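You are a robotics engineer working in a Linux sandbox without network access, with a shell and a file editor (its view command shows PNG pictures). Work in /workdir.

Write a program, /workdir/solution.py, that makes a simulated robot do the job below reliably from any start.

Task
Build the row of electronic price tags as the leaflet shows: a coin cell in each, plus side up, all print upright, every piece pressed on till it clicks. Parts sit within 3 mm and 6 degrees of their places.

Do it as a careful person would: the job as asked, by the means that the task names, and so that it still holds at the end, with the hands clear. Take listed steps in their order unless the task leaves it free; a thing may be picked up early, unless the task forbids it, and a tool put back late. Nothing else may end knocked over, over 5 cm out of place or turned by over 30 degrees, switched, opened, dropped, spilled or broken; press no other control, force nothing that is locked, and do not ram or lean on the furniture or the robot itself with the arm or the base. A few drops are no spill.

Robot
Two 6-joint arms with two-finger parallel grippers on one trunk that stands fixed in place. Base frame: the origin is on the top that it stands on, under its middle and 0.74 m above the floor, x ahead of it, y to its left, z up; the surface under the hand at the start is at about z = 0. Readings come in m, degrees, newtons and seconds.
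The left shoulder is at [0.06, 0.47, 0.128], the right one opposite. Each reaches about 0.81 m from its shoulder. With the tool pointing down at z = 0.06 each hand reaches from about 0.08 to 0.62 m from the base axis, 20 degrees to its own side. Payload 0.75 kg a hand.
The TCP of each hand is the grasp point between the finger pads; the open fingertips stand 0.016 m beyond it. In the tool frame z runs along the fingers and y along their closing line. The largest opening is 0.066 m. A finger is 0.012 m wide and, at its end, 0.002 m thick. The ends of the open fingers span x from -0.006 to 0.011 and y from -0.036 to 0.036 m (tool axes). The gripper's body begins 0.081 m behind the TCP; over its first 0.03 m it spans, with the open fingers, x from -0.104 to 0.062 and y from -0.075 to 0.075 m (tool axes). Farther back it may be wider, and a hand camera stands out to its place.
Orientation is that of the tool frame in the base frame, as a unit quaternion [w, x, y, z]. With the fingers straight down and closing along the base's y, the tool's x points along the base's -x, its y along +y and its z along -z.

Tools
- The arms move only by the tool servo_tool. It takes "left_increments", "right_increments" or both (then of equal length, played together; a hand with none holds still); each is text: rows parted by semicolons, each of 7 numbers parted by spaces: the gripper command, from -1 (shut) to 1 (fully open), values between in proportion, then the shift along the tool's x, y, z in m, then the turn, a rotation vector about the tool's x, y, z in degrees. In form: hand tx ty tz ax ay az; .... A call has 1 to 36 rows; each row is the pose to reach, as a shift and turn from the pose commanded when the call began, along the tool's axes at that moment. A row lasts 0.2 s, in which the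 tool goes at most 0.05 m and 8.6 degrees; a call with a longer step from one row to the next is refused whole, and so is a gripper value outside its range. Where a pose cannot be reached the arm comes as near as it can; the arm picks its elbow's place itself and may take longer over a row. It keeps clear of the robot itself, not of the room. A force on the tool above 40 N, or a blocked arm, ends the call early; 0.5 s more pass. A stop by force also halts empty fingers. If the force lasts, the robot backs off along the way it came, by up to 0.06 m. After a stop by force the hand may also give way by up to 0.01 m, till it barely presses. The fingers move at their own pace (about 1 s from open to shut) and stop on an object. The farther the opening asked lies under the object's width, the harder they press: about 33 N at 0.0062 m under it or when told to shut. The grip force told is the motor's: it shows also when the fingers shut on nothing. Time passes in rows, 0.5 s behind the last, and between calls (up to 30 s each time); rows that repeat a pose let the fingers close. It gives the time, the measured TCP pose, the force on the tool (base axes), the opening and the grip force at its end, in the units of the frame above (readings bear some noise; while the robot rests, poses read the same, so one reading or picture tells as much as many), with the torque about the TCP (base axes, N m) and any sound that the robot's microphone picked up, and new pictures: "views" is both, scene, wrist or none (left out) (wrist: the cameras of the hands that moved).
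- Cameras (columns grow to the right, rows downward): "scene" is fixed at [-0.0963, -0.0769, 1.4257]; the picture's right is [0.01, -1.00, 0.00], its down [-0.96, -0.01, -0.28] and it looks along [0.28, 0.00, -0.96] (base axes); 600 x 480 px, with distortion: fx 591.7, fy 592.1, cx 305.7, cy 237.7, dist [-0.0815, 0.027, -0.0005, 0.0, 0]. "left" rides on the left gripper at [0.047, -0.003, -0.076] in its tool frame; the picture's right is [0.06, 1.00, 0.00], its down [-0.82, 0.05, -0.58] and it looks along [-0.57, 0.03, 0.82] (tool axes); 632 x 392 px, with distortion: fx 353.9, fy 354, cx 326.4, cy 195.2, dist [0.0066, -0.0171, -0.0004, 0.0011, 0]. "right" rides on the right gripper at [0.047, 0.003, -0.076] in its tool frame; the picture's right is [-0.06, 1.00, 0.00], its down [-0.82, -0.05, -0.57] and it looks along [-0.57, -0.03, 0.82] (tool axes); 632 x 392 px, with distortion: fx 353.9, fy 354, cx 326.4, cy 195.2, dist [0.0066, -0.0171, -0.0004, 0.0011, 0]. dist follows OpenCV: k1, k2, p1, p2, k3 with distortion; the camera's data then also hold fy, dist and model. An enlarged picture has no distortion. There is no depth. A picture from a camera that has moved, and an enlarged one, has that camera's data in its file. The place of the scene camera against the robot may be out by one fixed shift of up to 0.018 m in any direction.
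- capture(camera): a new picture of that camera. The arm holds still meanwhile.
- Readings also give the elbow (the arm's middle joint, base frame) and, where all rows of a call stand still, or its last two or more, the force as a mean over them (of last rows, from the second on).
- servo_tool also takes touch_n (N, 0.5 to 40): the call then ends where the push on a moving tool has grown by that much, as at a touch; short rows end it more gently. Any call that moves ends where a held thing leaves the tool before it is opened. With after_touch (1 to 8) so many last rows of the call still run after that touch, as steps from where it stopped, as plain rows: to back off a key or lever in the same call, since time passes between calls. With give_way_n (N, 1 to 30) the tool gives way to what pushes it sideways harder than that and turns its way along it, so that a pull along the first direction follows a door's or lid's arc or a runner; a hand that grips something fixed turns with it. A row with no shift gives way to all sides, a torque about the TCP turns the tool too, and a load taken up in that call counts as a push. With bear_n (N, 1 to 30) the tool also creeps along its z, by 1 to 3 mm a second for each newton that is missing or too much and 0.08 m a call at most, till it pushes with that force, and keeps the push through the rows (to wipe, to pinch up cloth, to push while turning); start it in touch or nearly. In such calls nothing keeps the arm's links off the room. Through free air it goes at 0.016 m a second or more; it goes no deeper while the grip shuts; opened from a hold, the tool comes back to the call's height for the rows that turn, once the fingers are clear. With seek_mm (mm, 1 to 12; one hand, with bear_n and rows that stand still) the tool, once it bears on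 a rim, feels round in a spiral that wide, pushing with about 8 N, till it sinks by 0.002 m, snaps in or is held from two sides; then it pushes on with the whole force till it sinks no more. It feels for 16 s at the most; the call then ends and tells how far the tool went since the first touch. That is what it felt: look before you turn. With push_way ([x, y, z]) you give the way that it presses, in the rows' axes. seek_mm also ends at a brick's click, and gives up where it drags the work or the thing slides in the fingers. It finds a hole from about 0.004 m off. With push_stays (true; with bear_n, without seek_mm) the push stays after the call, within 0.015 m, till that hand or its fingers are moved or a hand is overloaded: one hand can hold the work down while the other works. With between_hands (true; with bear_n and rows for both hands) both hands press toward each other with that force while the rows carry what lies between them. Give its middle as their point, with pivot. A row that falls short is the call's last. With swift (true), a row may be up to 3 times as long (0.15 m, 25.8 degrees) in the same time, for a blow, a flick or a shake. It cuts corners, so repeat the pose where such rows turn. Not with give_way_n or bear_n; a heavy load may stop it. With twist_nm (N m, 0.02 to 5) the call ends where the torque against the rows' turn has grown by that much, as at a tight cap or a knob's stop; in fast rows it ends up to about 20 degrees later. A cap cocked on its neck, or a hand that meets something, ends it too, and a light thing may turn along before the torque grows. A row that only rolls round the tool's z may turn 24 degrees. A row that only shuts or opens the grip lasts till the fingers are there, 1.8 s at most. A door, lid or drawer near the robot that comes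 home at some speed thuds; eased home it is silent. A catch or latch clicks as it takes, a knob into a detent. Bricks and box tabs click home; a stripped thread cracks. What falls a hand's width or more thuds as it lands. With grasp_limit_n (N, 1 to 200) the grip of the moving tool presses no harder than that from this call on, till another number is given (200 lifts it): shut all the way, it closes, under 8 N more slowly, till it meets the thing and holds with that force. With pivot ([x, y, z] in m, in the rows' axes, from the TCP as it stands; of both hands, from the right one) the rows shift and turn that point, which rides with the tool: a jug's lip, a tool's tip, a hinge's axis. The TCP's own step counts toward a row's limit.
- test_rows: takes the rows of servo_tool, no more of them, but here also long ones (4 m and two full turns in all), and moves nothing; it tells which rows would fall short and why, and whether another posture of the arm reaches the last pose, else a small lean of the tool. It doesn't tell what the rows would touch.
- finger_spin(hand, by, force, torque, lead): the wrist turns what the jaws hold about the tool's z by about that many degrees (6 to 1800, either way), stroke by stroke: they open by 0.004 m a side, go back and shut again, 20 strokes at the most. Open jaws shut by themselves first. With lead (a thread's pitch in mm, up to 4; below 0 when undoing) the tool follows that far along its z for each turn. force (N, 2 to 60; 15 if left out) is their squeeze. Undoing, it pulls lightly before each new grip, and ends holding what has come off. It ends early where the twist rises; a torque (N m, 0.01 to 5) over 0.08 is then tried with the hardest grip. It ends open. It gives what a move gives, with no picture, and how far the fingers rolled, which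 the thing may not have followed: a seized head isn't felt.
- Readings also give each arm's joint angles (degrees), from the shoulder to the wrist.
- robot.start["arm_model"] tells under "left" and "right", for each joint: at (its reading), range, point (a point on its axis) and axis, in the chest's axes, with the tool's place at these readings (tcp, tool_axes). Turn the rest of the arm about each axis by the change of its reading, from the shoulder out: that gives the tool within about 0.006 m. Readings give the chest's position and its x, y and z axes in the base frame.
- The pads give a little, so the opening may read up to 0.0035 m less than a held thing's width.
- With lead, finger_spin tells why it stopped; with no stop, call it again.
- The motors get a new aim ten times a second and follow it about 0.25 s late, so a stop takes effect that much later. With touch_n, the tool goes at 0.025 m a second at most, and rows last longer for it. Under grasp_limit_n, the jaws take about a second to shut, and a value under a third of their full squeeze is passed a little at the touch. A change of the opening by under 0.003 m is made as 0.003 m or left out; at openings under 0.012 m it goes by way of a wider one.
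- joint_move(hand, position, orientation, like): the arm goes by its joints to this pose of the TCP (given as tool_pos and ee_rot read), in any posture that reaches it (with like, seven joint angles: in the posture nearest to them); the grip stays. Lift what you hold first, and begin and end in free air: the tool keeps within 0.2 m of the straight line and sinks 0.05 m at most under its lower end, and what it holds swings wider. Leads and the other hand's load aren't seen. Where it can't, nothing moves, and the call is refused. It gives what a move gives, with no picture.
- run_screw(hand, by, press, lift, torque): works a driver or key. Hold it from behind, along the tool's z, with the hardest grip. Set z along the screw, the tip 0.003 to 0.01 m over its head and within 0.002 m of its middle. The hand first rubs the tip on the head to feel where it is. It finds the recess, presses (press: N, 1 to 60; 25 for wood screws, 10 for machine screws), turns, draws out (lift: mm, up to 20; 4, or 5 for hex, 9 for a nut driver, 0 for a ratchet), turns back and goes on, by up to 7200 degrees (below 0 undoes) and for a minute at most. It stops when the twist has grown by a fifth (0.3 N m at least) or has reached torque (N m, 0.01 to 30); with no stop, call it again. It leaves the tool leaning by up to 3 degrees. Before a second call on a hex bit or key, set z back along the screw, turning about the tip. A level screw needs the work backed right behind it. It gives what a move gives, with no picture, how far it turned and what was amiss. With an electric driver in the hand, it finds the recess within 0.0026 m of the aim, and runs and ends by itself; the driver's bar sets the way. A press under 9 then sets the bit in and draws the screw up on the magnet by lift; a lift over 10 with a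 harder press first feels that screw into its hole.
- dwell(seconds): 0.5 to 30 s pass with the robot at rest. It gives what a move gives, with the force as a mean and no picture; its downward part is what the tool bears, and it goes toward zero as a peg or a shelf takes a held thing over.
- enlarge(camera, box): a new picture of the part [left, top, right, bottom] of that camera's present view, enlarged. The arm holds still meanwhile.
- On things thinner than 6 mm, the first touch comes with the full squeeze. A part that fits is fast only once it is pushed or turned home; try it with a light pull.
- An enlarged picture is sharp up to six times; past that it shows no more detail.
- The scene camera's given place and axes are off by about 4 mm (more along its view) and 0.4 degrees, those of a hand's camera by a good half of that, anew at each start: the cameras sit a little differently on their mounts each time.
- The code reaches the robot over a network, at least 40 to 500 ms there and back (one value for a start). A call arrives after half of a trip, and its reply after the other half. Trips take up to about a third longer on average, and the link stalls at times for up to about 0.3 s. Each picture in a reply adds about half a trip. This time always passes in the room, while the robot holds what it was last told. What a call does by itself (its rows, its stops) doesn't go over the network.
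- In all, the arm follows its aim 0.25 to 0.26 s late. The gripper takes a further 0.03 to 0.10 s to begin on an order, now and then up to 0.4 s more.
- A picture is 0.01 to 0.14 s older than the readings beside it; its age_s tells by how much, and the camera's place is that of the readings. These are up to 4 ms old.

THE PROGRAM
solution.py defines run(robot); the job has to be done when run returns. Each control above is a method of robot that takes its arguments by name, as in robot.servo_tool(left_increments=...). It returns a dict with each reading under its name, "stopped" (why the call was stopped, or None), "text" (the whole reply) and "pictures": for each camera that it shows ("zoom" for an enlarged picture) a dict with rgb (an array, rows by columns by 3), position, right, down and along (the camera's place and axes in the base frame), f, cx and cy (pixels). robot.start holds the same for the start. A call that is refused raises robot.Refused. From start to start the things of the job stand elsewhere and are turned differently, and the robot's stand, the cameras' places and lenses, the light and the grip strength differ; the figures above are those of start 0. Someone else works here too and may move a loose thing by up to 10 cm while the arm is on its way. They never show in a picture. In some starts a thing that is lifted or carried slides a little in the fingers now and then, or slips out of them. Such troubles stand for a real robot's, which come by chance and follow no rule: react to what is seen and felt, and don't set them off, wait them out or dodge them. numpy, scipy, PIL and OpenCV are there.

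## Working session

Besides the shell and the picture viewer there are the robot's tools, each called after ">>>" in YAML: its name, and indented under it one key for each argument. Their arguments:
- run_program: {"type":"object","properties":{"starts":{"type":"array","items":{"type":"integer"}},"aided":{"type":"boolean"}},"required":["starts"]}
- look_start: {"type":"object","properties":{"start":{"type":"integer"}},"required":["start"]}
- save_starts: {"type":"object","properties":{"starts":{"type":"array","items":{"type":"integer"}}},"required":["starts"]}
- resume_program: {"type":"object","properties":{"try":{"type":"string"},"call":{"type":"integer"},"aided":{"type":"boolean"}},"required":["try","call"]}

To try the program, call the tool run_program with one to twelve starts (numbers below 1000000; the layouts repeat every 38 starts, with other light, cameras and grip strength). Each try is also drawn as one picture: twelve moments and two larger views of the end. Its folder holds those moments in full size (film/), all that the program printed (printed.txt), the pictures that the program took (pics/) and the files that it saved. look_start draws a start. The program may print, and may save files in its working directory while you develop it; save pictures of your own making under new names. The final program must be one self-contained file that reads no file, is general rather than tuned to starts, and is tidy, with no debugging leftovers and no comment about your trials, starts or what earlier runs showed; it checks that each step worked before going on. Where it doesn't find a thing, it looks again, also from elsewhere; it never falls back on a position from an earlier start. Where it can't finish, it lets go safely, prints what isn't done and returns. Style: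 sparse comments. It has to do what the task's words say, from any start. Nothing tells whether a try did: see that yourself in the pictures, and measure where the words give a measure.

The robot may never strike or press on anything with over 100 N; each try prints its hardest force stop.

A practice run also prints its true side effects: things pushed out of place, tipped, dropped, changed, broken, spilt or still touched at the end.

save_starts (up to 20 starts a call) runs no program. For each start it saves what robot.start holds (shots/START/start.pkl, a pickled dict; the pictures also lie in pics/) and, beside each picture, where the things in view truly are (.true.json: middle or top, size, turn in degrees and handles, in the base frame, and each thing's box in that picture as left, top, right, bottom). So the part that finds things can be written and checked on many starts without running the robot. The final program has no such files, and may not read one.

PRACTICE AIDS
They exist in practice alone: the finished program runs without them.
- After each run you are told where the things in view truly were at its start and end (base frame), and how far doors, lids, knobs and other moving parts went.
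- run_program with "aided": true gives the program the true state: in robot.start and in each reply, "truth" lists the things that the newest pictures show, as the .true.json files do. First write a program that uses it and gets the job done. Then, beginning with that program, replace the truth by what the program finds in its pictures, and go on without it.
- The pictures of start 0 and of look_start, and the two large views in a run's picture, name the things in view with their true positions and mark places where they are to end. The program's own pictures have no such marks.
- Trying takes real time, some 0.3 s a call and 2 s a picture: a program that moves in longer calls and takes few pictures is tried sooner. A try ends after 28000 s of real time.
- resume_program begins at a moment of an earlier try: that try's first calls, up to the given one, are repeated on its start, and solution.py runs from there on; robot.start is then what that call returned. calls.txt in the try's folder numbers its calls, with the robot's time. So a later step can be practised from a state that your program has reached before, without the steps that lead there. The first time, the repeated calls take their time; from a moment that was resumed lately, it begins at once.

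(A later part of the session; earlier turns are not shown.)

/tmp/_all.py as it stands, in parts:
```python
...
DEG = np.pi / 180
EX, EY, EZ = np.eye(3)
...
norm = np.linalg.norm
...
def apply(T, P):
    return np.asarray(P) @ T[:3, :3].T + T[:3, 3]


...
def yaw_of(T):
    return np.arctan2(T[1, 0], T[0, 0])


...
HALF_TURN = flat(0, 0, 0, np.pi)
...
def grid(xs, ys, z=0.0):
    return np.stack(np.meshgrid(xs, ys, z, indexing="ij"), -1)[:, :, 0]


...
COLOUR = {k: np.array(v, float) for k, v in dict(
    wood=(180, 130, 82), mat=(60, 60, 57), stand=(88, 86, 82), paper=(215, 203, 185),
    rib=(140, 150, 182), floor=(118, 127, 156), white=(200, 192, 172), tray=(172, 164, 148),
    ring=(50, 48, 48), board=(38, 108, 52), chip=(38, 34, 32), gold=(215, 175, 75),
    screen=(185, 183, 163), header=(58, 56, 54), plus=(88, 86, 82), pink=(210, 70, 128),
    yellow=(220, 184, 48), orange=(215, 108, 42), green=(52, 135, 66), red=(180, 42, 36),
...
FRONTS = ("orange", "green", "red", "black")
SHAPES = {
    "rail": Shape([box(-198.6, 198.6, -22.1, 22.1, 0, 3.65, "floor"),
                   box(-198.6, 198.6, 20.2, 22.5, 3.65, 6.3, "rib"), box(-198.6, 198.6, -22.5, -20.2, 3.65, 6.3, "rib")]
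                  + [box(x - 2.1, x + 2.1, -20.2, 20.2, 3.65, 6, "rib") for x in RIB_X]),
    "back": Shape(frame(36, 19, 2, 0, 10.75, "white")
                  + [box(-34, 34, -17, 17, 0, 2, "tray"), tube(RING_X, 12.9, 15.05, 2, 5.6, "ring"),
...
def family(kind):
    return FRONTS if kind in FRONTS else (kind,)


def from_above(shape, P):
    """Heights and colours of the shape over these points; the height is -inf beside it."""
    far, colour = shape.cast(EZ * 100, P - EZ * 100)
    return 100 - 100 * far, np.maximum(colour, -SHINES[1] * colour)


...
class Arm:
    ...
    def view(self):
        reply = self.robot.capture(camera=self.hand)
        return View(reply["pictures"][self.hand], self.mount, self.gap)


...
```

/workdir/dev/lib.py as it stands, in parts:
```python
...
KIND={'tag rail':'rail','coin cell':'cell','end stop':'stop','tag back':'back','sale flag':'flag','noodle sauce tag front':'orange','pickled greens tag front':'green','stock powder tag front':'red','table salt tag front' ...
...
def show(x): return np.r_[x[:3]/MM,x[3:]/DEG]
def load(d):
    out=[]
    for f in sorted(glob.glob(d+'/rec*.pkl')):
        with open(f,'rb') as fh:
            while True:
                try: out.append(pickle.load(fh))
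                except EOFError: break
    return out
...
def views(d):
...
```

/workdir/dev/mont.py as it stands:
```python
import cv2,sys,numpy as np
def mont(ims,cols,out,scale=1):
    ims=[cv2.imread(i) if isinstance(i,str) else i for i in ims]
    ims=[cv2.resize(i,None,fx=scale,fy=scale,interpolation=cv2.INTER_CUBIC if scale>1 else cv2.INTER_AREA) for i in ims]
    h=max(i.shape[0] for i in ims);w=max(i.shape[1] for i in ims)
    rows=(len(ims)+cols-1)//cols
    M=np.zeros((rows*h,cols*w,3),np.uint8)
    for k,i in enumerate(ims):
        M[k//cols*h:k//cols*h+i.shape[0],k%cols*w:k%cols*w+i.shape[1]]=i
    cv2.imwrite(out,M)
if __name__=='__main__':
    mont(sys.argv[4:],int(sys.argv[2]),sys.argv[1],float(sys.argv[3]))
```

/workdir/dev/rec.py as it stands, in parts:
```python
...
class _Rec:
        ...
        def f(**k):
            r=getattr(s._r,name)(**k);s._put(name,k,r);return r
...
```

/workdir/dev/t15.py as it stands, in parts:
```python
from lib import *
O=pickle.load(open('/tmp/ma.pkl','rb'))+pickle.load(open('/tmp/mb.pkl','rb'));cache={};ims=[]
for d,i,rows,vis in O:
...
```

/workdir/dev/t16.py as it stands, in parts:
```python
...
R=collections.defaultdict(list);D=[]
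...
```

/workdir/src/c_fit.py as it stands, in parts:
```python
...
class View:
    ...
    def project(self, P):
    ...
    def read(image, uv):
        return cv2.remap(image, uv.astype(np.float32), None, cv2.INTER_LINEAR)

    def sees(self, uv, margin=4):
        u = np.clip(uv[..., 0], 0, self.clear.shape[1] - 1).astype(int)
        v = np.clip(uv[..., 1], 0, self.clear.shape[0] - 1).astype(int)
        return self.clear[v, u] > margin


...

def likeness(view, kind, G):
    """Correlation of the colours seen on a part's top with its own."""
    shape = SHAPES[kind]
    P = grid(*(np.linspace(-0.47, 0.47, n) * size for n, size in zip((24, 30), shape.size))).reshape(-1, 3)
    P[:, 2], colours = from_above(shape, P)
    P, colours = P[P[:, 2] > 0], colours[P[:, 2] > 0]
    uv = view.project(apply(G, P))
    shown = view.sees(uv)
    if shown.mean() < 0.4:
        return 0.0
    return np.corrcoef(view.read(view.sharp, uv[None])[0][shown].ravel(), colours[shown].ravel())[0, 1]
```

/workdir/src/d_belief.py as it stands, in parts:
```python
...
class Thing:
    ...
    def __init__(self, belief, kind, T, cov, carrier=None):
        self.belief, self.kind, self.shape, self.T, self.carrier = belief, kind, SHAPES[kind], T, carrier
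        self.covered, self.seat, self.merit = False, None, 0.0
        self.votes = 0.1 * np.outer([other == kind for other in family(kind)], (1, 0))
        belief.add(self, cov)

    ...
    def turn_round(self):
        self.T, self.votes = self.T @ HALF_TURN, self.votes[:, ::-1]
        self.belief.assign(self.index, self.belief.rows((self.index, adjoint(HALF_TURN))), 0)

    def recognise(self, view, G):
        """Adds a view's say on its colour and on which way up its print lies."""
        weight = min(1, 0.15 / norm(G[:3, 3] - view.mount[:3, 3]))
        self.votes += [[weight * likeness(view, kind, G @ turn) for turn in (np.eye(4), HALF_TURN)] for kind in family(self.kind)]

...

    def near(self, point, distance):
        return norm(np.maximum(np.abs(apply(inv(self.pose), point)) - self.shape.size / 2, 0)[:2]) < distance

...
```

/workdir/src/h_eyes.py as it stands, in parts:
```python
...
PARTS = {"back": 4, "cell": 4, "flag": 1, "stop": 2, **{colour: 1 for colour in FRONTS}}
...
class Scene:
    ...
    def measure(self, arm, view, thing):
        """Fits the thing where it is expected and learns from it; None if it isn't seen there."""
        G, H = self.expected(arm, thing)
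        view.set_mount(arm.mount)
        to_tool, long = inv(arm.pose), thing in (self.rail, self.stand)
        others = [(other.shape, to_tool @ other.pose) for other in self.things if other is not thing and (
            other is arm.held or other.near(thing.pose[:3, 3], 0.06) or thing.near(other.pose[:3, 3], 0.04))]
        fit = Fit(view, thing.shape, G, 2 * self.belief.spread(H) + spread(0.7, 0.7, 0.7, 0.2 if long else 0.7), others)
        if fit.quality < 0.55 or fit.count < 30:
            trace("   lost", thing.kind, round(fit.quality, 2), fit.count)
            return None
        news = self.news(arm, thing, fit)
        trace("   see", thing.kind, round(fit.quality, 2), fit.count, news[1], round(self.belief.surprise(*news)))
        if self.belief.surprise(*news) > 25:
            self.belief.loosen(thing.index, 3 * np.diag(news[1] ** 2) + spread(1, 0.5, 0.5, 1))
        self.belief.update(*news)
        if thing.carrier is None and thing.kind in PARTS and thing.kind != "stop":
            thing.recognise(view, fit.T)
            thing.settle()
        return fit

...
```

```bash
cd /workdir && cat > dev/sub.py <<'EOF'
def sub(p,*pairs):
    p='/workdir/src/'+p;s=open(p).read()
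    for a,b in pairs:
        assert s.count(a)==1,(p,a,s.count(a))
        s=s.replace(a,b)
    open(p,'w').write(s)
def cut(p,a,b,new):
    p='/workdir/src/'+p;s=open(p).read();i=s.index(a);j=s.index(b,i) if b else len(s)
    open(p,'w').write(s[:i]+new+s[j:])
EOF
cd dev && python3 - <<'EOF'
from sub import *
cut('c_fit.py','def likeness(',None,'''def top_of(view, kind, G):
    """The colours seen at points all over a part's top, its own colours there, and which of them show."""
    shape = SHAPES[kind]
    P = grid(*(np.linspace(-0.47, 0.47, n) * size for n, size in zip((30, 30), shape.size))).reshape(-1, 3)
    height, colours = from_above(shape, P)
    uv = view.project(apply(G, P + np.maximum(height, 0)[:, None] * EZ))
    return view.read(view.sharp, uv[None])[0], colours, view.sees(uv) & (height > 0)


def likeness(view, kind, G):
    seen, own, shown = top_of(view, kind, G)
    return np.corrcoef(seen[shown].ravel(), own[shown].ravel())[0, 1] if shown.mean() > 0.3 else 0.0


def uprightness(view, kind, G):
    """Above 0 if the part lies as G says, below 0 if it lies half a turn round."""
    seen, own, shown = top_of(view, kind, G)
    both = shown & shown[::-1]
    seen, own = (seen - seen[::-1])[both], (own - own[::-1])[both]
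    return np.sum(seen * own) / (norm(seen) * norm(own) + 3e4)


def hue_errors(view, G):
    """How ill each front's colour, with any glare, explains the frame seen round a screen."""
    seen, own, shown = top_of(view, FRONTS[0], G)
    rim, screen = (seen[shown & (own == COLOUR[name]).all(1)] for name in (FRONTS[0], "screen"))
    if min(len(rim), len(screen)) < 25:
        return 0.0
    ratio = (np.median(rim, axis=0) + 1) / (np.percentile(screen, 75, axis=0) + 1)
    glare = np.geomspace(25, 900, 24)[:, None] - 40
    errors = [ratio - (COLOUR[name] + glare) / (COLOUR["screen"] + glare) for name in FRONTS]
    return np.min(np.std(errors, axis=2) + 0.15 * np.abs(np.mean(errors, axis=2)), axis=1)
''')
sub('d_belief.py',('''        self.votes = 0.1 * np.outer([other == kind for other in family(kind)], (1, 0))
''','''        self.upright, self.hues = 0.1, np.zeros(len(FRONTS))
'''),('self.T, self.votes = self.T @ HALF_TURN, self.votes[:, ::-1]','self.T, self.upright = self.T @ HALF_TURN, -self.upright'))
cut('d_belief.py','        self.votes += [[','    def near(','''        self.upright += weight * uprightness(view, self.kind, G)
        if self.kind in FRONTS:
            self.hues += weight * hue_errors(view, G)
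            self.kind = FRONTS[self.hues.argmin()]
            self.shape = SHAPES[self.kind]

    def settle(self):
        if self.upright < 0:
            self.turn_round()

''')
sub('h_eyes.py',(''' and thing.kind in PARTS and thing.kind != "stop":''',''' and thing.kind in PARTS:'''))
EOF
sed -i 's/^            A=np.array.*$/            h=hue_errors(v,fit.T) if kind in FRONTS else 0;w=family(kind).index(kind)/; s/^            R\[kind\].append.*$/            R[kind].append((likeness(v,kind,fit.T),uprightness(v,kind,fit.T),np.delete(h,w).min()-h[w] if np.ndim(h) else 0))/' t16.py; python3 t16.py
cat > t17.py <<'EOF'
from lib import *
import collections
O=pickle.load(open('/tmp/ma.pkl','rb'))+pickle.load(open('/tmp/mb.pkl','rb'));cache={};R=collections.defaultdict(list)
for d,i,rows,vis in O:
    if d not in cache:cache={d:[v for v in views(d) if v.T[2,3]>.2]}
    v=cache[d][i]
    for r in rows:
        if not r['ok']:continue
        al,k,(T,q,n)=max(((likeness(v,k,f[0]),k,f) for k in family(r['k']) for f in r["fits"]),key=lambda c:c[0]+c[2][1])
        if not(q>.8 and n>25 and al>.75 or k=='back' and q>.6):continue
        kind=KIND[r['t']['name']];w=family(kind).index(kind);h=hue_errors(v,T) if kind in FRONTS else 0
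        R[kind].append((uprightness(v,k,T)*np.sign(np.cos(yaw_of(v.T@T)-r['t']['yaw']*DEG)),np.delete(h,w).min()-h[w] if np.ndim(h) else 0))
for k,a in R.items():print(k,len(a),np.percentile(a,[0,5,15,50],axis=0).T.round(2).tolist())
EOF
python3 t17.py
```

```text
back 74 [[0.09, 0.39, 0.66], [0.0, 0.53, 0.71], [0.0, 0.0, 0.0]]
cell 76 [[0.08, 0.31, 0.52], [0.0, 0.0, 0.3], [0.0, 0.0, 0.0]]
black 20 [[0.65, 0.7, 0.75], [0.0, 0.51, 0.68], [0.1, 0.11, 0.12]]
green 15 [[0.48, 0.54, 0.7], [0.5, 0.57, 0.71], [0.02, 0.03, 0.1]]
red 15 [[0.55, 0.57, 0.79], [0.08, 0.09, 0.76], [0.05, 0.06, 0.09]]
orange 20 [[0.69, 0.69, 0.72], [0.57, 0.6, 0.65], [0.06, 0.06, 0.1]]
flag 20 [[0.47, 0.48, 0.67], [-0.08, -0.0, 0.33], [0.0, 0.0, 0.0]]
back 192 [[-0.34, -0.06, 0.45, 0.84], [0.0, 0.0, 0.0, 0.0]]
stop 93 [[0.0, -0.0, 0.0, 0.0], [0.0, 0.0, 0.0, 0.0]]
orange 41 [[0.62, 0.74, 0.85, 0.9], [0.04, 0.05, 0.05, 0.06]]
black 41 [[-0.9, 0.73, 0.78, 0.84], [0.03, 0.07, 0.07, 0.1]]
flag 33 [[0.0, 0.32, 0.53, 0.68], [0.0, 0.0, 0.0, 0.0]]
red 44 [[0.77, 0.82, 0.85, 0.89], [0.03, 0.03, 0.05, 0.07]]
green 30 [[0.78, 0.83, 0.86, 0.88], [0.04, 0.04, 0.05, 0.07]]
```

```bash
cd /workdir; ls; ls src dev; wc -l src/*; cat src/a_base.py src/b_models.py
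```

```text
__pycache__
dev
pics
runs
shots
solution.py
src
start0
dev:
a2.py
a3.py
a4.py
build.sh
cal.py
cal2.py
cal3.py
cal4.py
e1.py
e2.py
e3.py
e4.py
karm.py
kin.py
lg.sh
lib.py
log.py
m.png
m2.png
mock.py
mont.py
mv.py
pv.py
rec.py
rect.py
rp.py
sub.py
sv.py
t1.py
t10.py
t11.py
t12.py
t13.py
t14.py
t15.py
t16.py
t17.py
t2.py
t3.py
t4.py
t5.py
t6.py
t7.py
t8.py
t9.py
tab.py
tab2.py
x1.py
x2.py
x3.py
x4.py
x5.py
x6.py
x7.py
xlib.py

src:
a_base.py
b_models.py
c_fit.py
d_belief.py
e_arm.py
f_room.py
g_find.py
h_eyes.py
i_job.py
  101 src/a_base.py
  118 src/b_models.py
  216 src/c_fit.py
   98 src/d_belief.py
  197 src/e_arm.py
   88 src/f_room.py
  107 src/g_find.py
  197 src/h_eyes.py
  317 src/i_job.py
 1439 total
"""Builds the row of electronic price tags with two arms and their hand cameras."""
import cv2
import numpy as np
from scipy import linalg, ndimage, special
from scipy.spatial.transform import Rotation

MM = 0.001
DEG = np.pi / 180
EX, EY, EZ = np.eye(3)
RNG = np.random.default_rng(0)
norm = np.linalg.norm


# ---------------------------------------------------------------- poses

def rot(v):
    return Rotation.from_rotvec(v).as_matrix()


def rotvec(R):
    return Rotation.from_matrix(R[:3, :3]).as_rotvec()


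def rz(a):
    c, s = np.cos(a), np.sin(a)
    return np.array([[c, -s, 0], [s, c, 0], [0, 0, 1]])


def ry(a):
    c, s = np.cos(a), np.sin(a)
    return np.array([[c, 0, s], [0, 1, 0], [-s, 0, c]])


def pose(p=(0, 0, 0), R=None):
    T = np.eye(4)
    T[:3, 3] = p
    if R is not None:
        T[:3, :3] = R
    return T


def flat(x, y, z=0.0, yaw=0.0):
    return pose((x, y, z), rz(yaw))


def inv(T):
    return pose(-T[:3, :3].T @ T[:3, 3], T[:3, :3].T)


def apply(T, P):
    return np.asarray(P) @ T[:3, :3].T + T[:3, 3]


def twist(x):
    return pose(x[:3], rot(x[3:]))


def offset(A, B):
    """Shift and turn from A to B in A's axes."""
    D = inv(A) @ B
    return np.r_[D[:3, 3], rotvec(D)]


def adjoint(T):
    """Maps a small motion in T's own axes to one in the outer axes."""
    A = np.zeros((6, 6))
    A[:3, :3] = A[3:, 3:] = T[:3, :3]
    A[:3, 3:] = np.cross(T[:3, 3], T[:3, :3].T).T
    return A


def raised(T, dz):
    return pose(EZ * dz) @ T


def yaw_of(T):
    return np.arctan2(T[1, 0], T[0, 0])


def tilt_of(T):
    return np.arccos(np.clip(T[2, 2], -1, 1))


HALF_TURN = flat(0, 0, 0, np.pi)


def first(items):
    return items[0]


def wrap(a):
    return (a + np.pi) % (2 * np.pi) - np.pi


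def spread(xy, z, tilt, yaw):
    """Covariance of a pose from deviations in mm and degrees."""
    return np.diag([xy * MM, xy * MM, z * MM, tilt * DEG, tilt * DEG, yaw * DEG]) ** 2


def grid(xs, ys, z=0.0):
    return np.stack(np.meshgrid(xs, ys, z, indexing="ij"), -1)[:, :, 0]


# ---------------------------------------------------------------- shapes of the parts
# Part frame: origin under the middle, x to the row's right, y to the print's top. Sizes in mm.

COLOUR = {k: np.array(v, float) for k, v in dict(
    wood=(180, 130, 82), mat=(60, 60, 57), stand=(88, 86, 82), paper=(215, 203, 185),
    rib=(140, 150, 182), floor=(118, 127, 156), white=(200, 192, 172), tray=(172, 164, 148),
    ring=(50, 48, 48), board=(38, 108, 52), chip=(38, 34, 32), gold=(215, 175, 75),
    screen=(185, 183, 163), header=(58, 56, 54), plus=(88, 86, 82), pink=(210, 70, 128),
    yellow=(220, 184, 48), orange=(215, 108, 42), green=(52, 135, 66), red=(180, 42, 36),
    black=(52, 51, 50), post=(34, 33, 32), star=(215, 150, 50), steel=(-1, -0.95, -0.87)).items()}
SHINES = (55, 190)  # steel mirrors the room: its colour is a negative share of either of these
SIDE_SHADE = 0.62


def box(x0, x1, y0, y1, z0, z1, colour):
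    return np.array([x0, y0, z0]) * MM, np.array([x1, y1, z1]) * MM, None, colour


def tube(x, inner, outer, z0, z1, colour):
    return box(x - outer, x + outer, -outer, outer, z0, z1, colour)[:2] + (inner * MM, colour)


def frame(hx, hy, wall, z0, z1, colour):
    return [box(-hx, hx, hy - wall, hy, z0, z1, colour), box(-hx, hx, -hy, wall - hy, z0, z1, colour),
            box(-hx, wall - hx, -hy, hy, z0, z1, colour), box(hx - wall, hx, -hy, hy, z0, z1, colour)]


class Shape:
    """Upright boxes and tubes, with points along their edges; blurs only add colour."""

    def __init__(self, solids, blurs=()):
        edges = [e for s in solids for e in self.edges_of(*s[:3])]
        self.solids = solids = [*solids, *blurs]
        self.lo = np.array([s[0] for s in solids])
        self.hi = np.array([s[1] for s in solids])
        self.colours = np.array([COLOUR[s[3]] for s in solids])
        self.size = self.hi.max(0) - self.lo.min(0)
        self.corners = np.array([(-1, -1, 0), (1, -1, 0), (1, 1, 0), (-1, 1, 0)]) * self.size / 2
        self.points = np.vstack([e[0] for e in edges])
        self.tangents = np.vstack([e[1] for e in edges])

    @staticmethod
    def edges_of(lo, hi, inner):
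        levels = (lo[2], hi[2]) if hi[2] - lo[2] > 1.2 * MM else (hi[2],)
        if inner is not None:
            a = np.arange(48) * np.pi / 24
            c, s, mid = np.cos(a), np.sin(a), (lo + hi) / 2
            for r in filter(None, (inner, (hi[0] - lo[0]) / 2)):
                for z in levels:
                    yield np.c_[mid[0] + r * c, mid[1] + r * s, z + 0 * a], np.c_[-s, c, 0 * a]
            return
        for k in range(3):
            n = int((hi[k] - lo[k]) / (1.7 * MM))
            if n < (4 if k == 2 else 2):
                continue
            along = np.linspace(lo[k], hi[k], n + 2)[1:-1]
            ends = [(lo[0], hi[0]), (lo[1], hi[1]), levels]
            ends[k] = (0,)
            for corner in [(x, y, z) for x in ends[0] for y in ends[1] for z in ends[2]]:
                t = np.eye(3)[k]
                yield corner + along[:, None] * t, np.tile(t, (n, 1))

    def cast(self, origin, rays):
        """Distance and colour of each ray's first hit; inf where it misses."""
        rays = np.where(np.abs(rays) < 1e-9, 1e-9, rays)
        best, colour = np.full(len(rays), np.inf), np.zeros((len(rays), 3))
        recip = 1 / rays.T
        for (lo, hi, inner, _), tint in zip(self.solids, self.colours):
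            a, b = (lo - origin)[:, None] * recip, (hi - origin)[:, None] * recip
            near, far = np.minimum(a, b), np.maximum(a, b)
            enter, leave = near.max(0), far.min(0)
            if inner is not None:
                o, d2 = (origin - (lo + hi) / 2)[:2], (rays[:, :2] ** 2).sum(1)
                mid = -(rays[:, :2] @ o) / d2
                miss2 = o @ o - mid ** 2 * d2
                half, hole = (np.sqrt(np.maximum(r * r - miss2, 0) / d2) for r in ((hi[0] - lo[0]) / 2, inner))
                enter, leave = np.maximum(near[2], mid - half), np.minimum(far[2], mid + half)
                enter = np.where(np.abs(enter - mid) < hole, mid + hole, enter)
            hit = (enter < leave) & (enter > 0) & (enter < best)
            best[hit] = enter[hit]
            colour[hit] = tint * np.where(enter[hit] > near[2][hit], SIDE_SHADE, 1.0)[:, None]
        return best, colour


RAIL_FLOOR, CELL_SEAT, FRONT_SEAT, RING_X, STAND_TOP = 4.0, 3.0, 9.0, -12.0, 13.0
TAG_X, STOP_X, CELL_X = (-135.0, -57.0, 57.0, 135.0), (-185.0, 185.0), (-75.0, -25.0, 25.0, 75.0)
RIB_X = [side * x for x in (18, 96, 174, 196) for side in (-1, 1)]
FRONTS = ("orange", "green", "red", "black")
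SHAPES = {
    "rail": Shape([box(-198.6, 198.6, -22.1, 22.1, 0, 3.65, "floor"),
                   box(-198.6, 198.6, 20.2, 22.5, 3.65, 6.3, "rib"), box(-198.6, 198.6, -22.5, -20.2, 3.65, 6.3, "rib")]
                  + [box(x - 2.1, x + 2.1, -20.2, 20.2, 3.65, 6, "rib") for x in RIB_X]),
    "back": Shape(frame(36, 19, 2, 0, 10.75, "white")
                  + [box(-34, 34, -17, 17, 0, 2, "tray"), tube(RING_X, 12.9, 15.05, 2, 5.6, "ring"),
                     tube(RING_X, 0, 12.91, 2, 3, "white"), box(-19, -5, -2.45, 2.45, 2.5, 3.1, "gold"),
                     box(5.35, 33.45, -15.1, 15.1, 2, 3.8, "board"), box(13.6, 24.15, -5.35, 4.9, 3.8, 3.9, "chip")]),
    "cell": Shape([tube(0, 0, 12.2, 0.4, 4.8, "steel"),
                   box(-4.8, 4.8, 1.8, 4.5, 4.8, 5, "plus"), box(-1.35, 1.35, -1.7, 8, 4.8, 5, "plus")]),
    "stand": Shape([box(-100, 100, -20, 20, 0, 4, "stand")] + [tube(x, 0, 8.5, 4, STAND_TOP, "post") for x in CELL_X]),
    "flag": Shape([box(-15, 15, -19.1, 19.1, 0, 15.5, "pink"), box(-14.3, 14.3, 15.5, 18.1, 15.5, 15.6, "white")],
                  [tube(0, 0, 10.5, 15.5, 15.6, "star")]),
    "stop": Shape([box(-7.65, 7.65, -18.85, 18.85, 0, 15.3, "yellow")]),
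    **{colour: Shape([box(-35.95, 35.95, -18.85, 18.85, 2, 8.5, colour), box(-33.2, 33.2, -16.2, 16.2, 0, 2, colour),
                      box(-30.1, 30.1, -14.6, 5.75, 8.2, 8.6, "screen"), box(-30.1, 30.1, 5.75, 14.55, 8.2, 8.6, "header")])
       for colour in FRONTS},
}


def family(kind):
    return FRONTS if kind in FRONTS else (kind,)


def from_above(shape, P):
    """Heights and colours of the shape over these points; the height is -inf beside it."""
    far, colour = shape.cast(EZ * 100, P - EZ * 100)
    return 100 - 100 * far, np.maximum(colour, -SHINES[1] * colour)
```

```bash
cd /workdir; cat src/c_fit.py src/d_belief.py
```

```text
# ---------------------------------------------------------------- fitting shapes to a picture

TIP = np.array([0.003, 0, 0.016])
# One finger's outline in the tool frame, y counted from its pad.
FINGER = np.array([[-13, 0, -52], [-1.9, 0, 16], [8.3, 0, 16], [8.5, 2, 16], [13.7, 24.7, -19.5],
                   [17, 26, -19.5], [17, 90, -19.5], [-13, 90, -52]]) * MM


def finger_outlines(gap):
    return [(FINGER + EY * gap / 2) * (1, side, 1) for side in (1, -1)]


class View:
    """A hand camera's picture. Poses in it are in the tool frame."""

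    def __init__(self, picture, mount, gap):
        self.rgb = picture["rgb"].astype(np.float32)
        self.f = np.array([picture["f"], picture.get("fy", picture["f"])])
        self.centre = np.array([picture["cx"], picture["cy"]])
        self.dist = np.array(picture.get("dist", np.zeros(5)), float)
        self.gap = gap
        self.sharp = cv2.GaussianBlur(self.rgb, (0, 0), 0.7)
        self.soft = cv2.GaussianBlur(self.rgb, (0, 0), 2.5)
        self.set_mount(mount)

    def set_mount(self, mount):
        self.mount, self.to_camera = mount, inv(mount)
        hidden = np.zeros(self.rgb.shape[:2], np.uint8)
        for outline in finger_outlines(self.gap):
            Q = apply(self.to_camera, outline)
            cv2.fillPoly(hidden, [np.int32(Q[:, :2] / Q[:, 2:] * self.f + self.centre)], 1)
        hidden[[0, -1]] = hidden[:, [0, -1]] = 1
        self.clear = cv2.distanceTransform(1 - hidden, cv2.DIST_L2, 3)

    def project(self, P):
        Q = apply(self.to_camera, P)
        z = np.maximum(Q[..., 2], 1e-3)
        x, y = np.clip(Q[..., 0] / z, -1.5, 1.5), np.clip(Q[..., 1] / z, -1.5, 1.5)
        k1, k2, p1, p2, k3 = self.dist
        r2 = x * x + y * y
        k = 1 + r2 * (k1 + r2 * (k2 + r2 * k3))
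        return np.stack([x * k + 2 * p1 * x * y + p2 * (r2 + 2 * x * x),
                         y * k + p1 * (r2 + 2 * y * y) + 2 * p2 * x * y], -1) * self.f + self.centre

    @staticmethod
    def read(image, uv):
        return cv2.remap(image, uv.astype(np.float32), None, cv2.INTER_LINEAR)

    def sees(self, uv, margin=4):
        u = np.clip(uv[..., 0], 0, self.clear.shape[1] - 1).astype(int)
        v = np.clip(uv[..., 1], 0, self.clear.shape[0] - 1).astype(int)
        return self.clear[v, u] > margin


def contrast(a, b):
    return 2 * (a - b) / (a + b + 16)


def visible_edges(view, shape, T, others=()):
    """Edge points that show, with the colour steps expected across them over wood and over the mat."""
    P, t = apply(T, shape.points), shape.tangents @ T[:3, :3].T
    eye = view.mount[:3, 3]
    keep = view.sees(view.project(P)) & (norm(P - eye, axis=1) < 0.55)
    P, t, index = P[keep], t[keep], np.flatnonzero(keep)
    far = norm(P - eye, axis=1)
    ray = (P - eye) / far[:, None]
    across = np.cross(ray, t)
    length = norm(across, axis=1)
    across /= np.maximum(length, 1e-9)[:, None]
    rays = np.vstack([ray + across * px / view.f[0] for px in (0.05, -0.05, 1.5, -1.5)])
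    depth, colour = shape.cast(apply(inv(T), eye), rays @ T[:3, :3])
    depth, colour = depth.reshape(4, -1), colour.reshape(4, -1, 3)
    keep = (np.abs(depth[:2].min(0) - far) < 0.5 * MM) & (length > 0.3)
    keep &= (np.abs(colour[0] - colour[1]).sum(1) > 0.5) & (RNG.random(len(far)) < length * 0.16 / far + 0.15)
    P, index, across, ray, far = P[keep], index[keep], across[keep], ray[keep], far[keep]
    depth, colour, keep = depth[2:, keep], colour[2:, keep], np.ones(len(P), bool)
    rays = np.vstack([ray + across * px / view.f[0] for px in (1.5, -1.5, 4, -4)])
    for other, To in others:
        hit, tint = other.cast(apply(inv(To), eye), rays @ To[:3, :3])
        hit, tint = hit.reshape(4, -1), tint.reshape(4, -1, 3)
        keep &= hit[2:].min(0) > far - 2.5 * MM
        colour, depth = np.where((hit[:2] < depth)[..., None], tint[:2], colour), np.minimum(depth, hit[:2])
    steps = []
    for ground in ("wood", "mat"):
        for shine in SHINES if (colour < 0).any() else SHINES[:1]:
            sides = np.where(np.isinf(depth)[..., None], COLOUR[ground] * 0.85, np.maximum(colour, -shine * colour))
            steps.append(contrast(sides[0], sides[1]))
    steps = np.stack(steps, 1)
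    keep &= norm(steps, axis=2).max(1) > 0.15
    return shape.points[index[keep]], shape.tangents[index[keep]], across[keep] @ T[:3, :3], steps[keep]


class Edges:
    """How well the picture shows each expected edge, at offsets along the edge's normal."""

    def __init__(self, view, T, points, tangents, across, steps, reach):
        P, R = apply(T, points), T[:3, :3]
        self.uv = uv = view.project(P)
        moves = np.stack([view.project(P + R[:, k] * 1e-5) - uv for k in range(3)], -1) / 1e-5
        along = np.einsum("nik,nk->ni", moves, tangents)
        along /= norm(along, axis=1)[:, None]
        normal = np.c_[-along[:, 1], along[:, 0]]
        pull = np.einsum("ni,nik->nk", normal, moves)
        sign = np.sign((pull * across).sum(1))[:, None]
        self.normal, pull = normal * sign, pull * sign
        self.J = np.c_[pull, np.cross(points, pull)]
        self.reach = reach
        grid = uv[:, None] + np.arange(-reach - 1, reach + 2)[:, None] * self.normal[:, None]
        line = sum(view.read(view.sharp, grid + k * along[:, None]) for k in (-2, 0, 2)) / 3
        slope = line[:, 2:] - line[:, :-2]
        level = view.read(view.soft, grid[:, 1:-1]) + 8
        size = norm(steps, axis=2) + 1e-6
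        way = steps / size[..., None]
        step = slope / level
        match = np.einsum("nkc,ngc->nkg", step, way)
        stray = np.sqrt(np.maximum((step ** 2).sum(2)[..., None] - match ** 2, 0))
        score = np.clip(match - 0.6 * stray, 0, None) / (0.18 * size[:, None] + 0.03)
        ground = score.argmax(2)[..., None]
        self.score = np.tanh(score.max(2)) * view.sees(grid[:, 1:-1], 3)
        self.raw = np.take_along_axis(np.einsum("nkc,ngc->nkg", slope, way), ground, 2)[..., 0]

    def peaks(self):
        a, b, c = self.raw[:, :-2], self.raw[:, 1:-1], self.raw[:, 2:]
        is_peak = (b > a) & (b >= c)
        place = np.arange(1 - self.reach, self.reach) + 0.5 * (c - a) / np.where(is_peak, 2 * b - a - c, np.inf)
        return place, self.score[:, 1:-1] * is_peak

    def search(self, root):
        """The best small motion by ever narrower random draws; root is the prior's square root."""
        A, rows = self.J @ root, np.arange(len(self.J))
        drawn, width = np.zeros((1, 6)), np.eye(6) * 1.2
        for count, blur in ((1500, 0.16), (700, 0.1), (500, 0.06), (400, 0.04), (300, 0.02)):
            table = ndimage.maximum_filter1d(self.score, 1 + 2 * int(blur * self.reach), axis=1)
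            table = ndimage.gaussian_filter1d(table, 0.7 + blur * self.reach / 2, axis=1)
            table[:, [0, -1]] = 0
            x = np.vstack([drawn, drawn[RNG.integers(len(drawn), size=count)] + RNG.normal(size=(count, 6)) @ width])
            k = np.clip(np.rint(x @ A.T).astype(int) + self.reach, 0, 2 * self.reach)
            value = table[rows, k].mean(1) - 0.004 * (x ** 2).sum(1)
            drawn = x[np.argsort(-value)[:20]]
            width = np.linalg.cholesky(np.linalg.inv(A.T @ A / len(A) / (blur * self.reach / 2.5) ** 2 + 4 * np.eye(6))).T
        return root @ drawn[0]

    def refine(self, prior, mean):
        place, weight = self.peaks()
        x = np.zeros(6)
        for sigma in (2.2, 1.6, 1.2, 0.9, 0.8, 0.7):
            near = weight * np.exp(-0.5 * ((place - (self.J @ x)[:, None]) / sigma) ** 2)
            total = near.sum(1) + 1e-9
            w = total / (total + 0.15) / 2.0
            info, pull = self.J.T @ (self.J * w[:, None]), self.J.T @ (w * (near * place).sum(1) / total)
            x = np.linalg.solve(info + prior, pull + prior @ mean)
        self.found = (weight * (np.abs(place - (self.J @ x)[:, None]) < 1.5)).max(1) > 0.25
        return x, info, pull - info @ x


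class Fit:
    """Pose of a shape in a view, near a guess of known covariance."""

    def __init__(self, view, shape, guess, cov, others=()):
        root, prior = np.linalg.cholesky(cov), np.linalg.inv(cov)
        self.T, self.quality, self.count = guess, 0.0, 0
        for stage in range(4):
            if stage < 3:
                seen = visible_edges(view, shape, self.T, others)
            if len(seen[0]) < 12:
                self.quality = 0.0
                return
            if stage == 0:
                few = [a[::1 + len(a) // 350] for a in seen]
                reach = 2.5 * norm(Edges(view, self.T, *few, 2).J @ root, axis=1).mean()
                x = Edges(view, self.T, *few, int(np.clip(reach, 8, 70))).search(root)
            else:
                self.edges = Edges(view, self.T, *seen, 7)
                x, info, pull = self.edges.refine(prior, offset(self.T, guess))
                self.quality, self.count = self.edges.found.mean(), len(seen[0])
            self.T = self.T @ twist(x)
        cov = np.linalg.inv(info + np.linalg.inv(spread(50, 50, 50, 50)))
        ray = seen[0].mean(0) - apply(inv(self.T), view.mount[:3, 3])
        self.rest, self.noise = cov @ pull, cov + spread(0.15, 0.15, 0.4, 0.15)
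        self.noise[:3, :3] += np.outer(ray, ray) * (norm(ray) / view.f[0] / min(shape.size.max(), 0.07)) ** 2


def top_of(view, kind, G):
    """The colours seen at points all over a part's top, its own colours there, and which of them show."""
    shape = SHAPES[kind]
    P = grid(*(np.linspace(-0.47, 0.47, n) * size for n, size in zip((30, 30), shape.size))).reshape(-1, 3)
    height, colours = from_above(shape, P)
    uv = view.project(apply(G, P + np.maximum(height, 0)[:, None] * EZ))
    return view.read(view.sharp, uv[None])[0], colours, view.sees(uv) & (height > 0)


def likeness(view, kind, G):
    seen, own, shown = top_of(view, kind, G)
    return np.corrcoef(seen[shown].ravel(), own[shown].ravel())[0, 1] if shown.mean() > 0.3 else 0.0


def uprightness(view, kind, G):
    """Above 0 if the part lies as G says, below 0 if it lies half a turn round."""
    seen, own, shown = top_of(view, kind, G)
    both = shown & shown[::-1]
    seen, own = (seen - seen[::-1])[both], (own - own[::-1])[both]
    return np.sum(seen * own) / (norm(seen) * norm(own) + 3e4)


def hue_errors(view, G):
    """How ill each front's colour, with any glare, explains the frame seen round a screen."""
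    seen, own, shown = top_of(view, FRONTS[0], G)
    rim, screen = (seen[shown & (own == COLOUR[name]).all(1)] for name in (FRONTS[0], "screen"))
    if min(len(rim), len(screen)) < 25:
        return 0.0
    ratio = (np.median(rim, axis=0) + 1) / (np.percentile(screen, 75, axis=0) + 1)
    glare = np.geomspace(25, 900, 24)[:, None] - 40
    errors = [ratio - (COLOUR[name] + glare) / (COLOUR["screen"] + glare) for name in FRONTS]
    return np.min(np.std(errors, axis=2) + 0.15 * np.abs(np.mean(errors, axis=2)), axis=1)


# ---------------------------------------------------------------- what is known of the things and the arms

class Belief:
    """One Kalman filter over the arms' own errors and the poses of all things."""

    def __init__(self):
        self.P, self.members = np.zeros((0, 0)), []

    def add(self, member, cov):
        member.index = np.arange(len(self.P), len(self.P) + len(cov))
        self.P = linalg.block_diag(self.P, cov)
        self.members.append(member)

    def rows(self, *blocks):
        H = np.zeros((6, len(self.P)))
        for index, block in blocks:
            H[:, index] += block
        return H

    def spread(self, H):
        return H @ self.P @ H.T

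    def assign(self, index, H, noise):
        """The errors at index become H times all errors, plus noise."""
        cross = H @ self.P
        self.P[index], self.P[:, index] = cross, cross.T
        self.P[np.ix_(index, index)] = cross @ H.T + noise

    def loosen(self, index, noise):
        self.P[np.ix_(index, index)] += noise

    def surprise(self, H, residual, noise):
        return residual @ np.linalg.solve(self.spread(H) + noise, residual)

    def update(self, H, residual, noise):
        cross = self.P @ H.T
        gain = np.linalg.solve(H @ cross + noise, cross.T).T
        self.P -= gain @ cross.T
        self.P = (self.P + self.P.T) / 2
        step = gain @ residual
        for member in self.members:
            member.correct(step[member.index])


class Thing:
    """T is in the base frame, or in the frame of its carrier: an arm's tool or another thing."""

    def __init__(self, belief, kind, T, cov, carrier=None):
        self.belief, self.kind, self.shape, self.T, self.carrier = belief, kind, SHAPES[kind], T, carrier
        self.covered, self.seat, self.merit = False, None, 0.0
        self.upright, self.hues = 0.1, np.zeros(len(FRONTS))
        belief.add(self, cov)

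    def correct(self, step):
        self.T = self.T @ twist(step)

    @property
    def pose(self):
        return self.T if self.carrier is None else self.carrier.pose @ self.T

    def turn_round(self):
        self.T, self.upright = self.T @ HALF_TURN, -self.upright
        self.belief.assign(self.index, self.belief.rows((self.index, adjoint(HALF_TURN))), 0)

    def recognise(self, view, G):
        """Adds a view's say on its colour and on which way up its print lies."""
        weight = min(1, 0.15 / norm(G[:3, 3] - view.mount[:3, 3]))
        self.upright += weight * uprightness(view, self.kind, G)
        if self.kind in FRONTS:
            self.hues += weight * hue_errors(view, G)
            self.kind = FRONTS[self.hues.argmin()]
            self.shape = SHAPES[self.kind]

    def settle(self):
        if self.upright < 0:
            self.turn_round()

    def near(self, point, distance):
        return norm(np.maximum(np.abs(apply(inv(self.pose), point)) - self.shape.size / 2, 0)[:2]) < distance

    def slopes(self):
        H = self.belief.rows((self.index, np.eye(6)))
        return H if self.carrier is None else H + adjoint(inv(self.T)) @ self.carrier.slopes()

    def seen_from(self, other):
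        G = inv(other.pose) @ self.pose
        return G, self.slopes() - adjoint(inv(G)) @ other.slopes()

    def hand_over(self, carrier, noise):
        self.T, H = (self.pose, self.slopes()) if carrier is None else self.seen_from(carrier)
        self.carrier = carrier
        self.belief.assign(self.index, H, noise)

    def reset(self, T, cov, carrier=None):
        self.T, self.carrier = T, carrier
        self.belief.assign(self.index, self.belief.rows(), cov)
```

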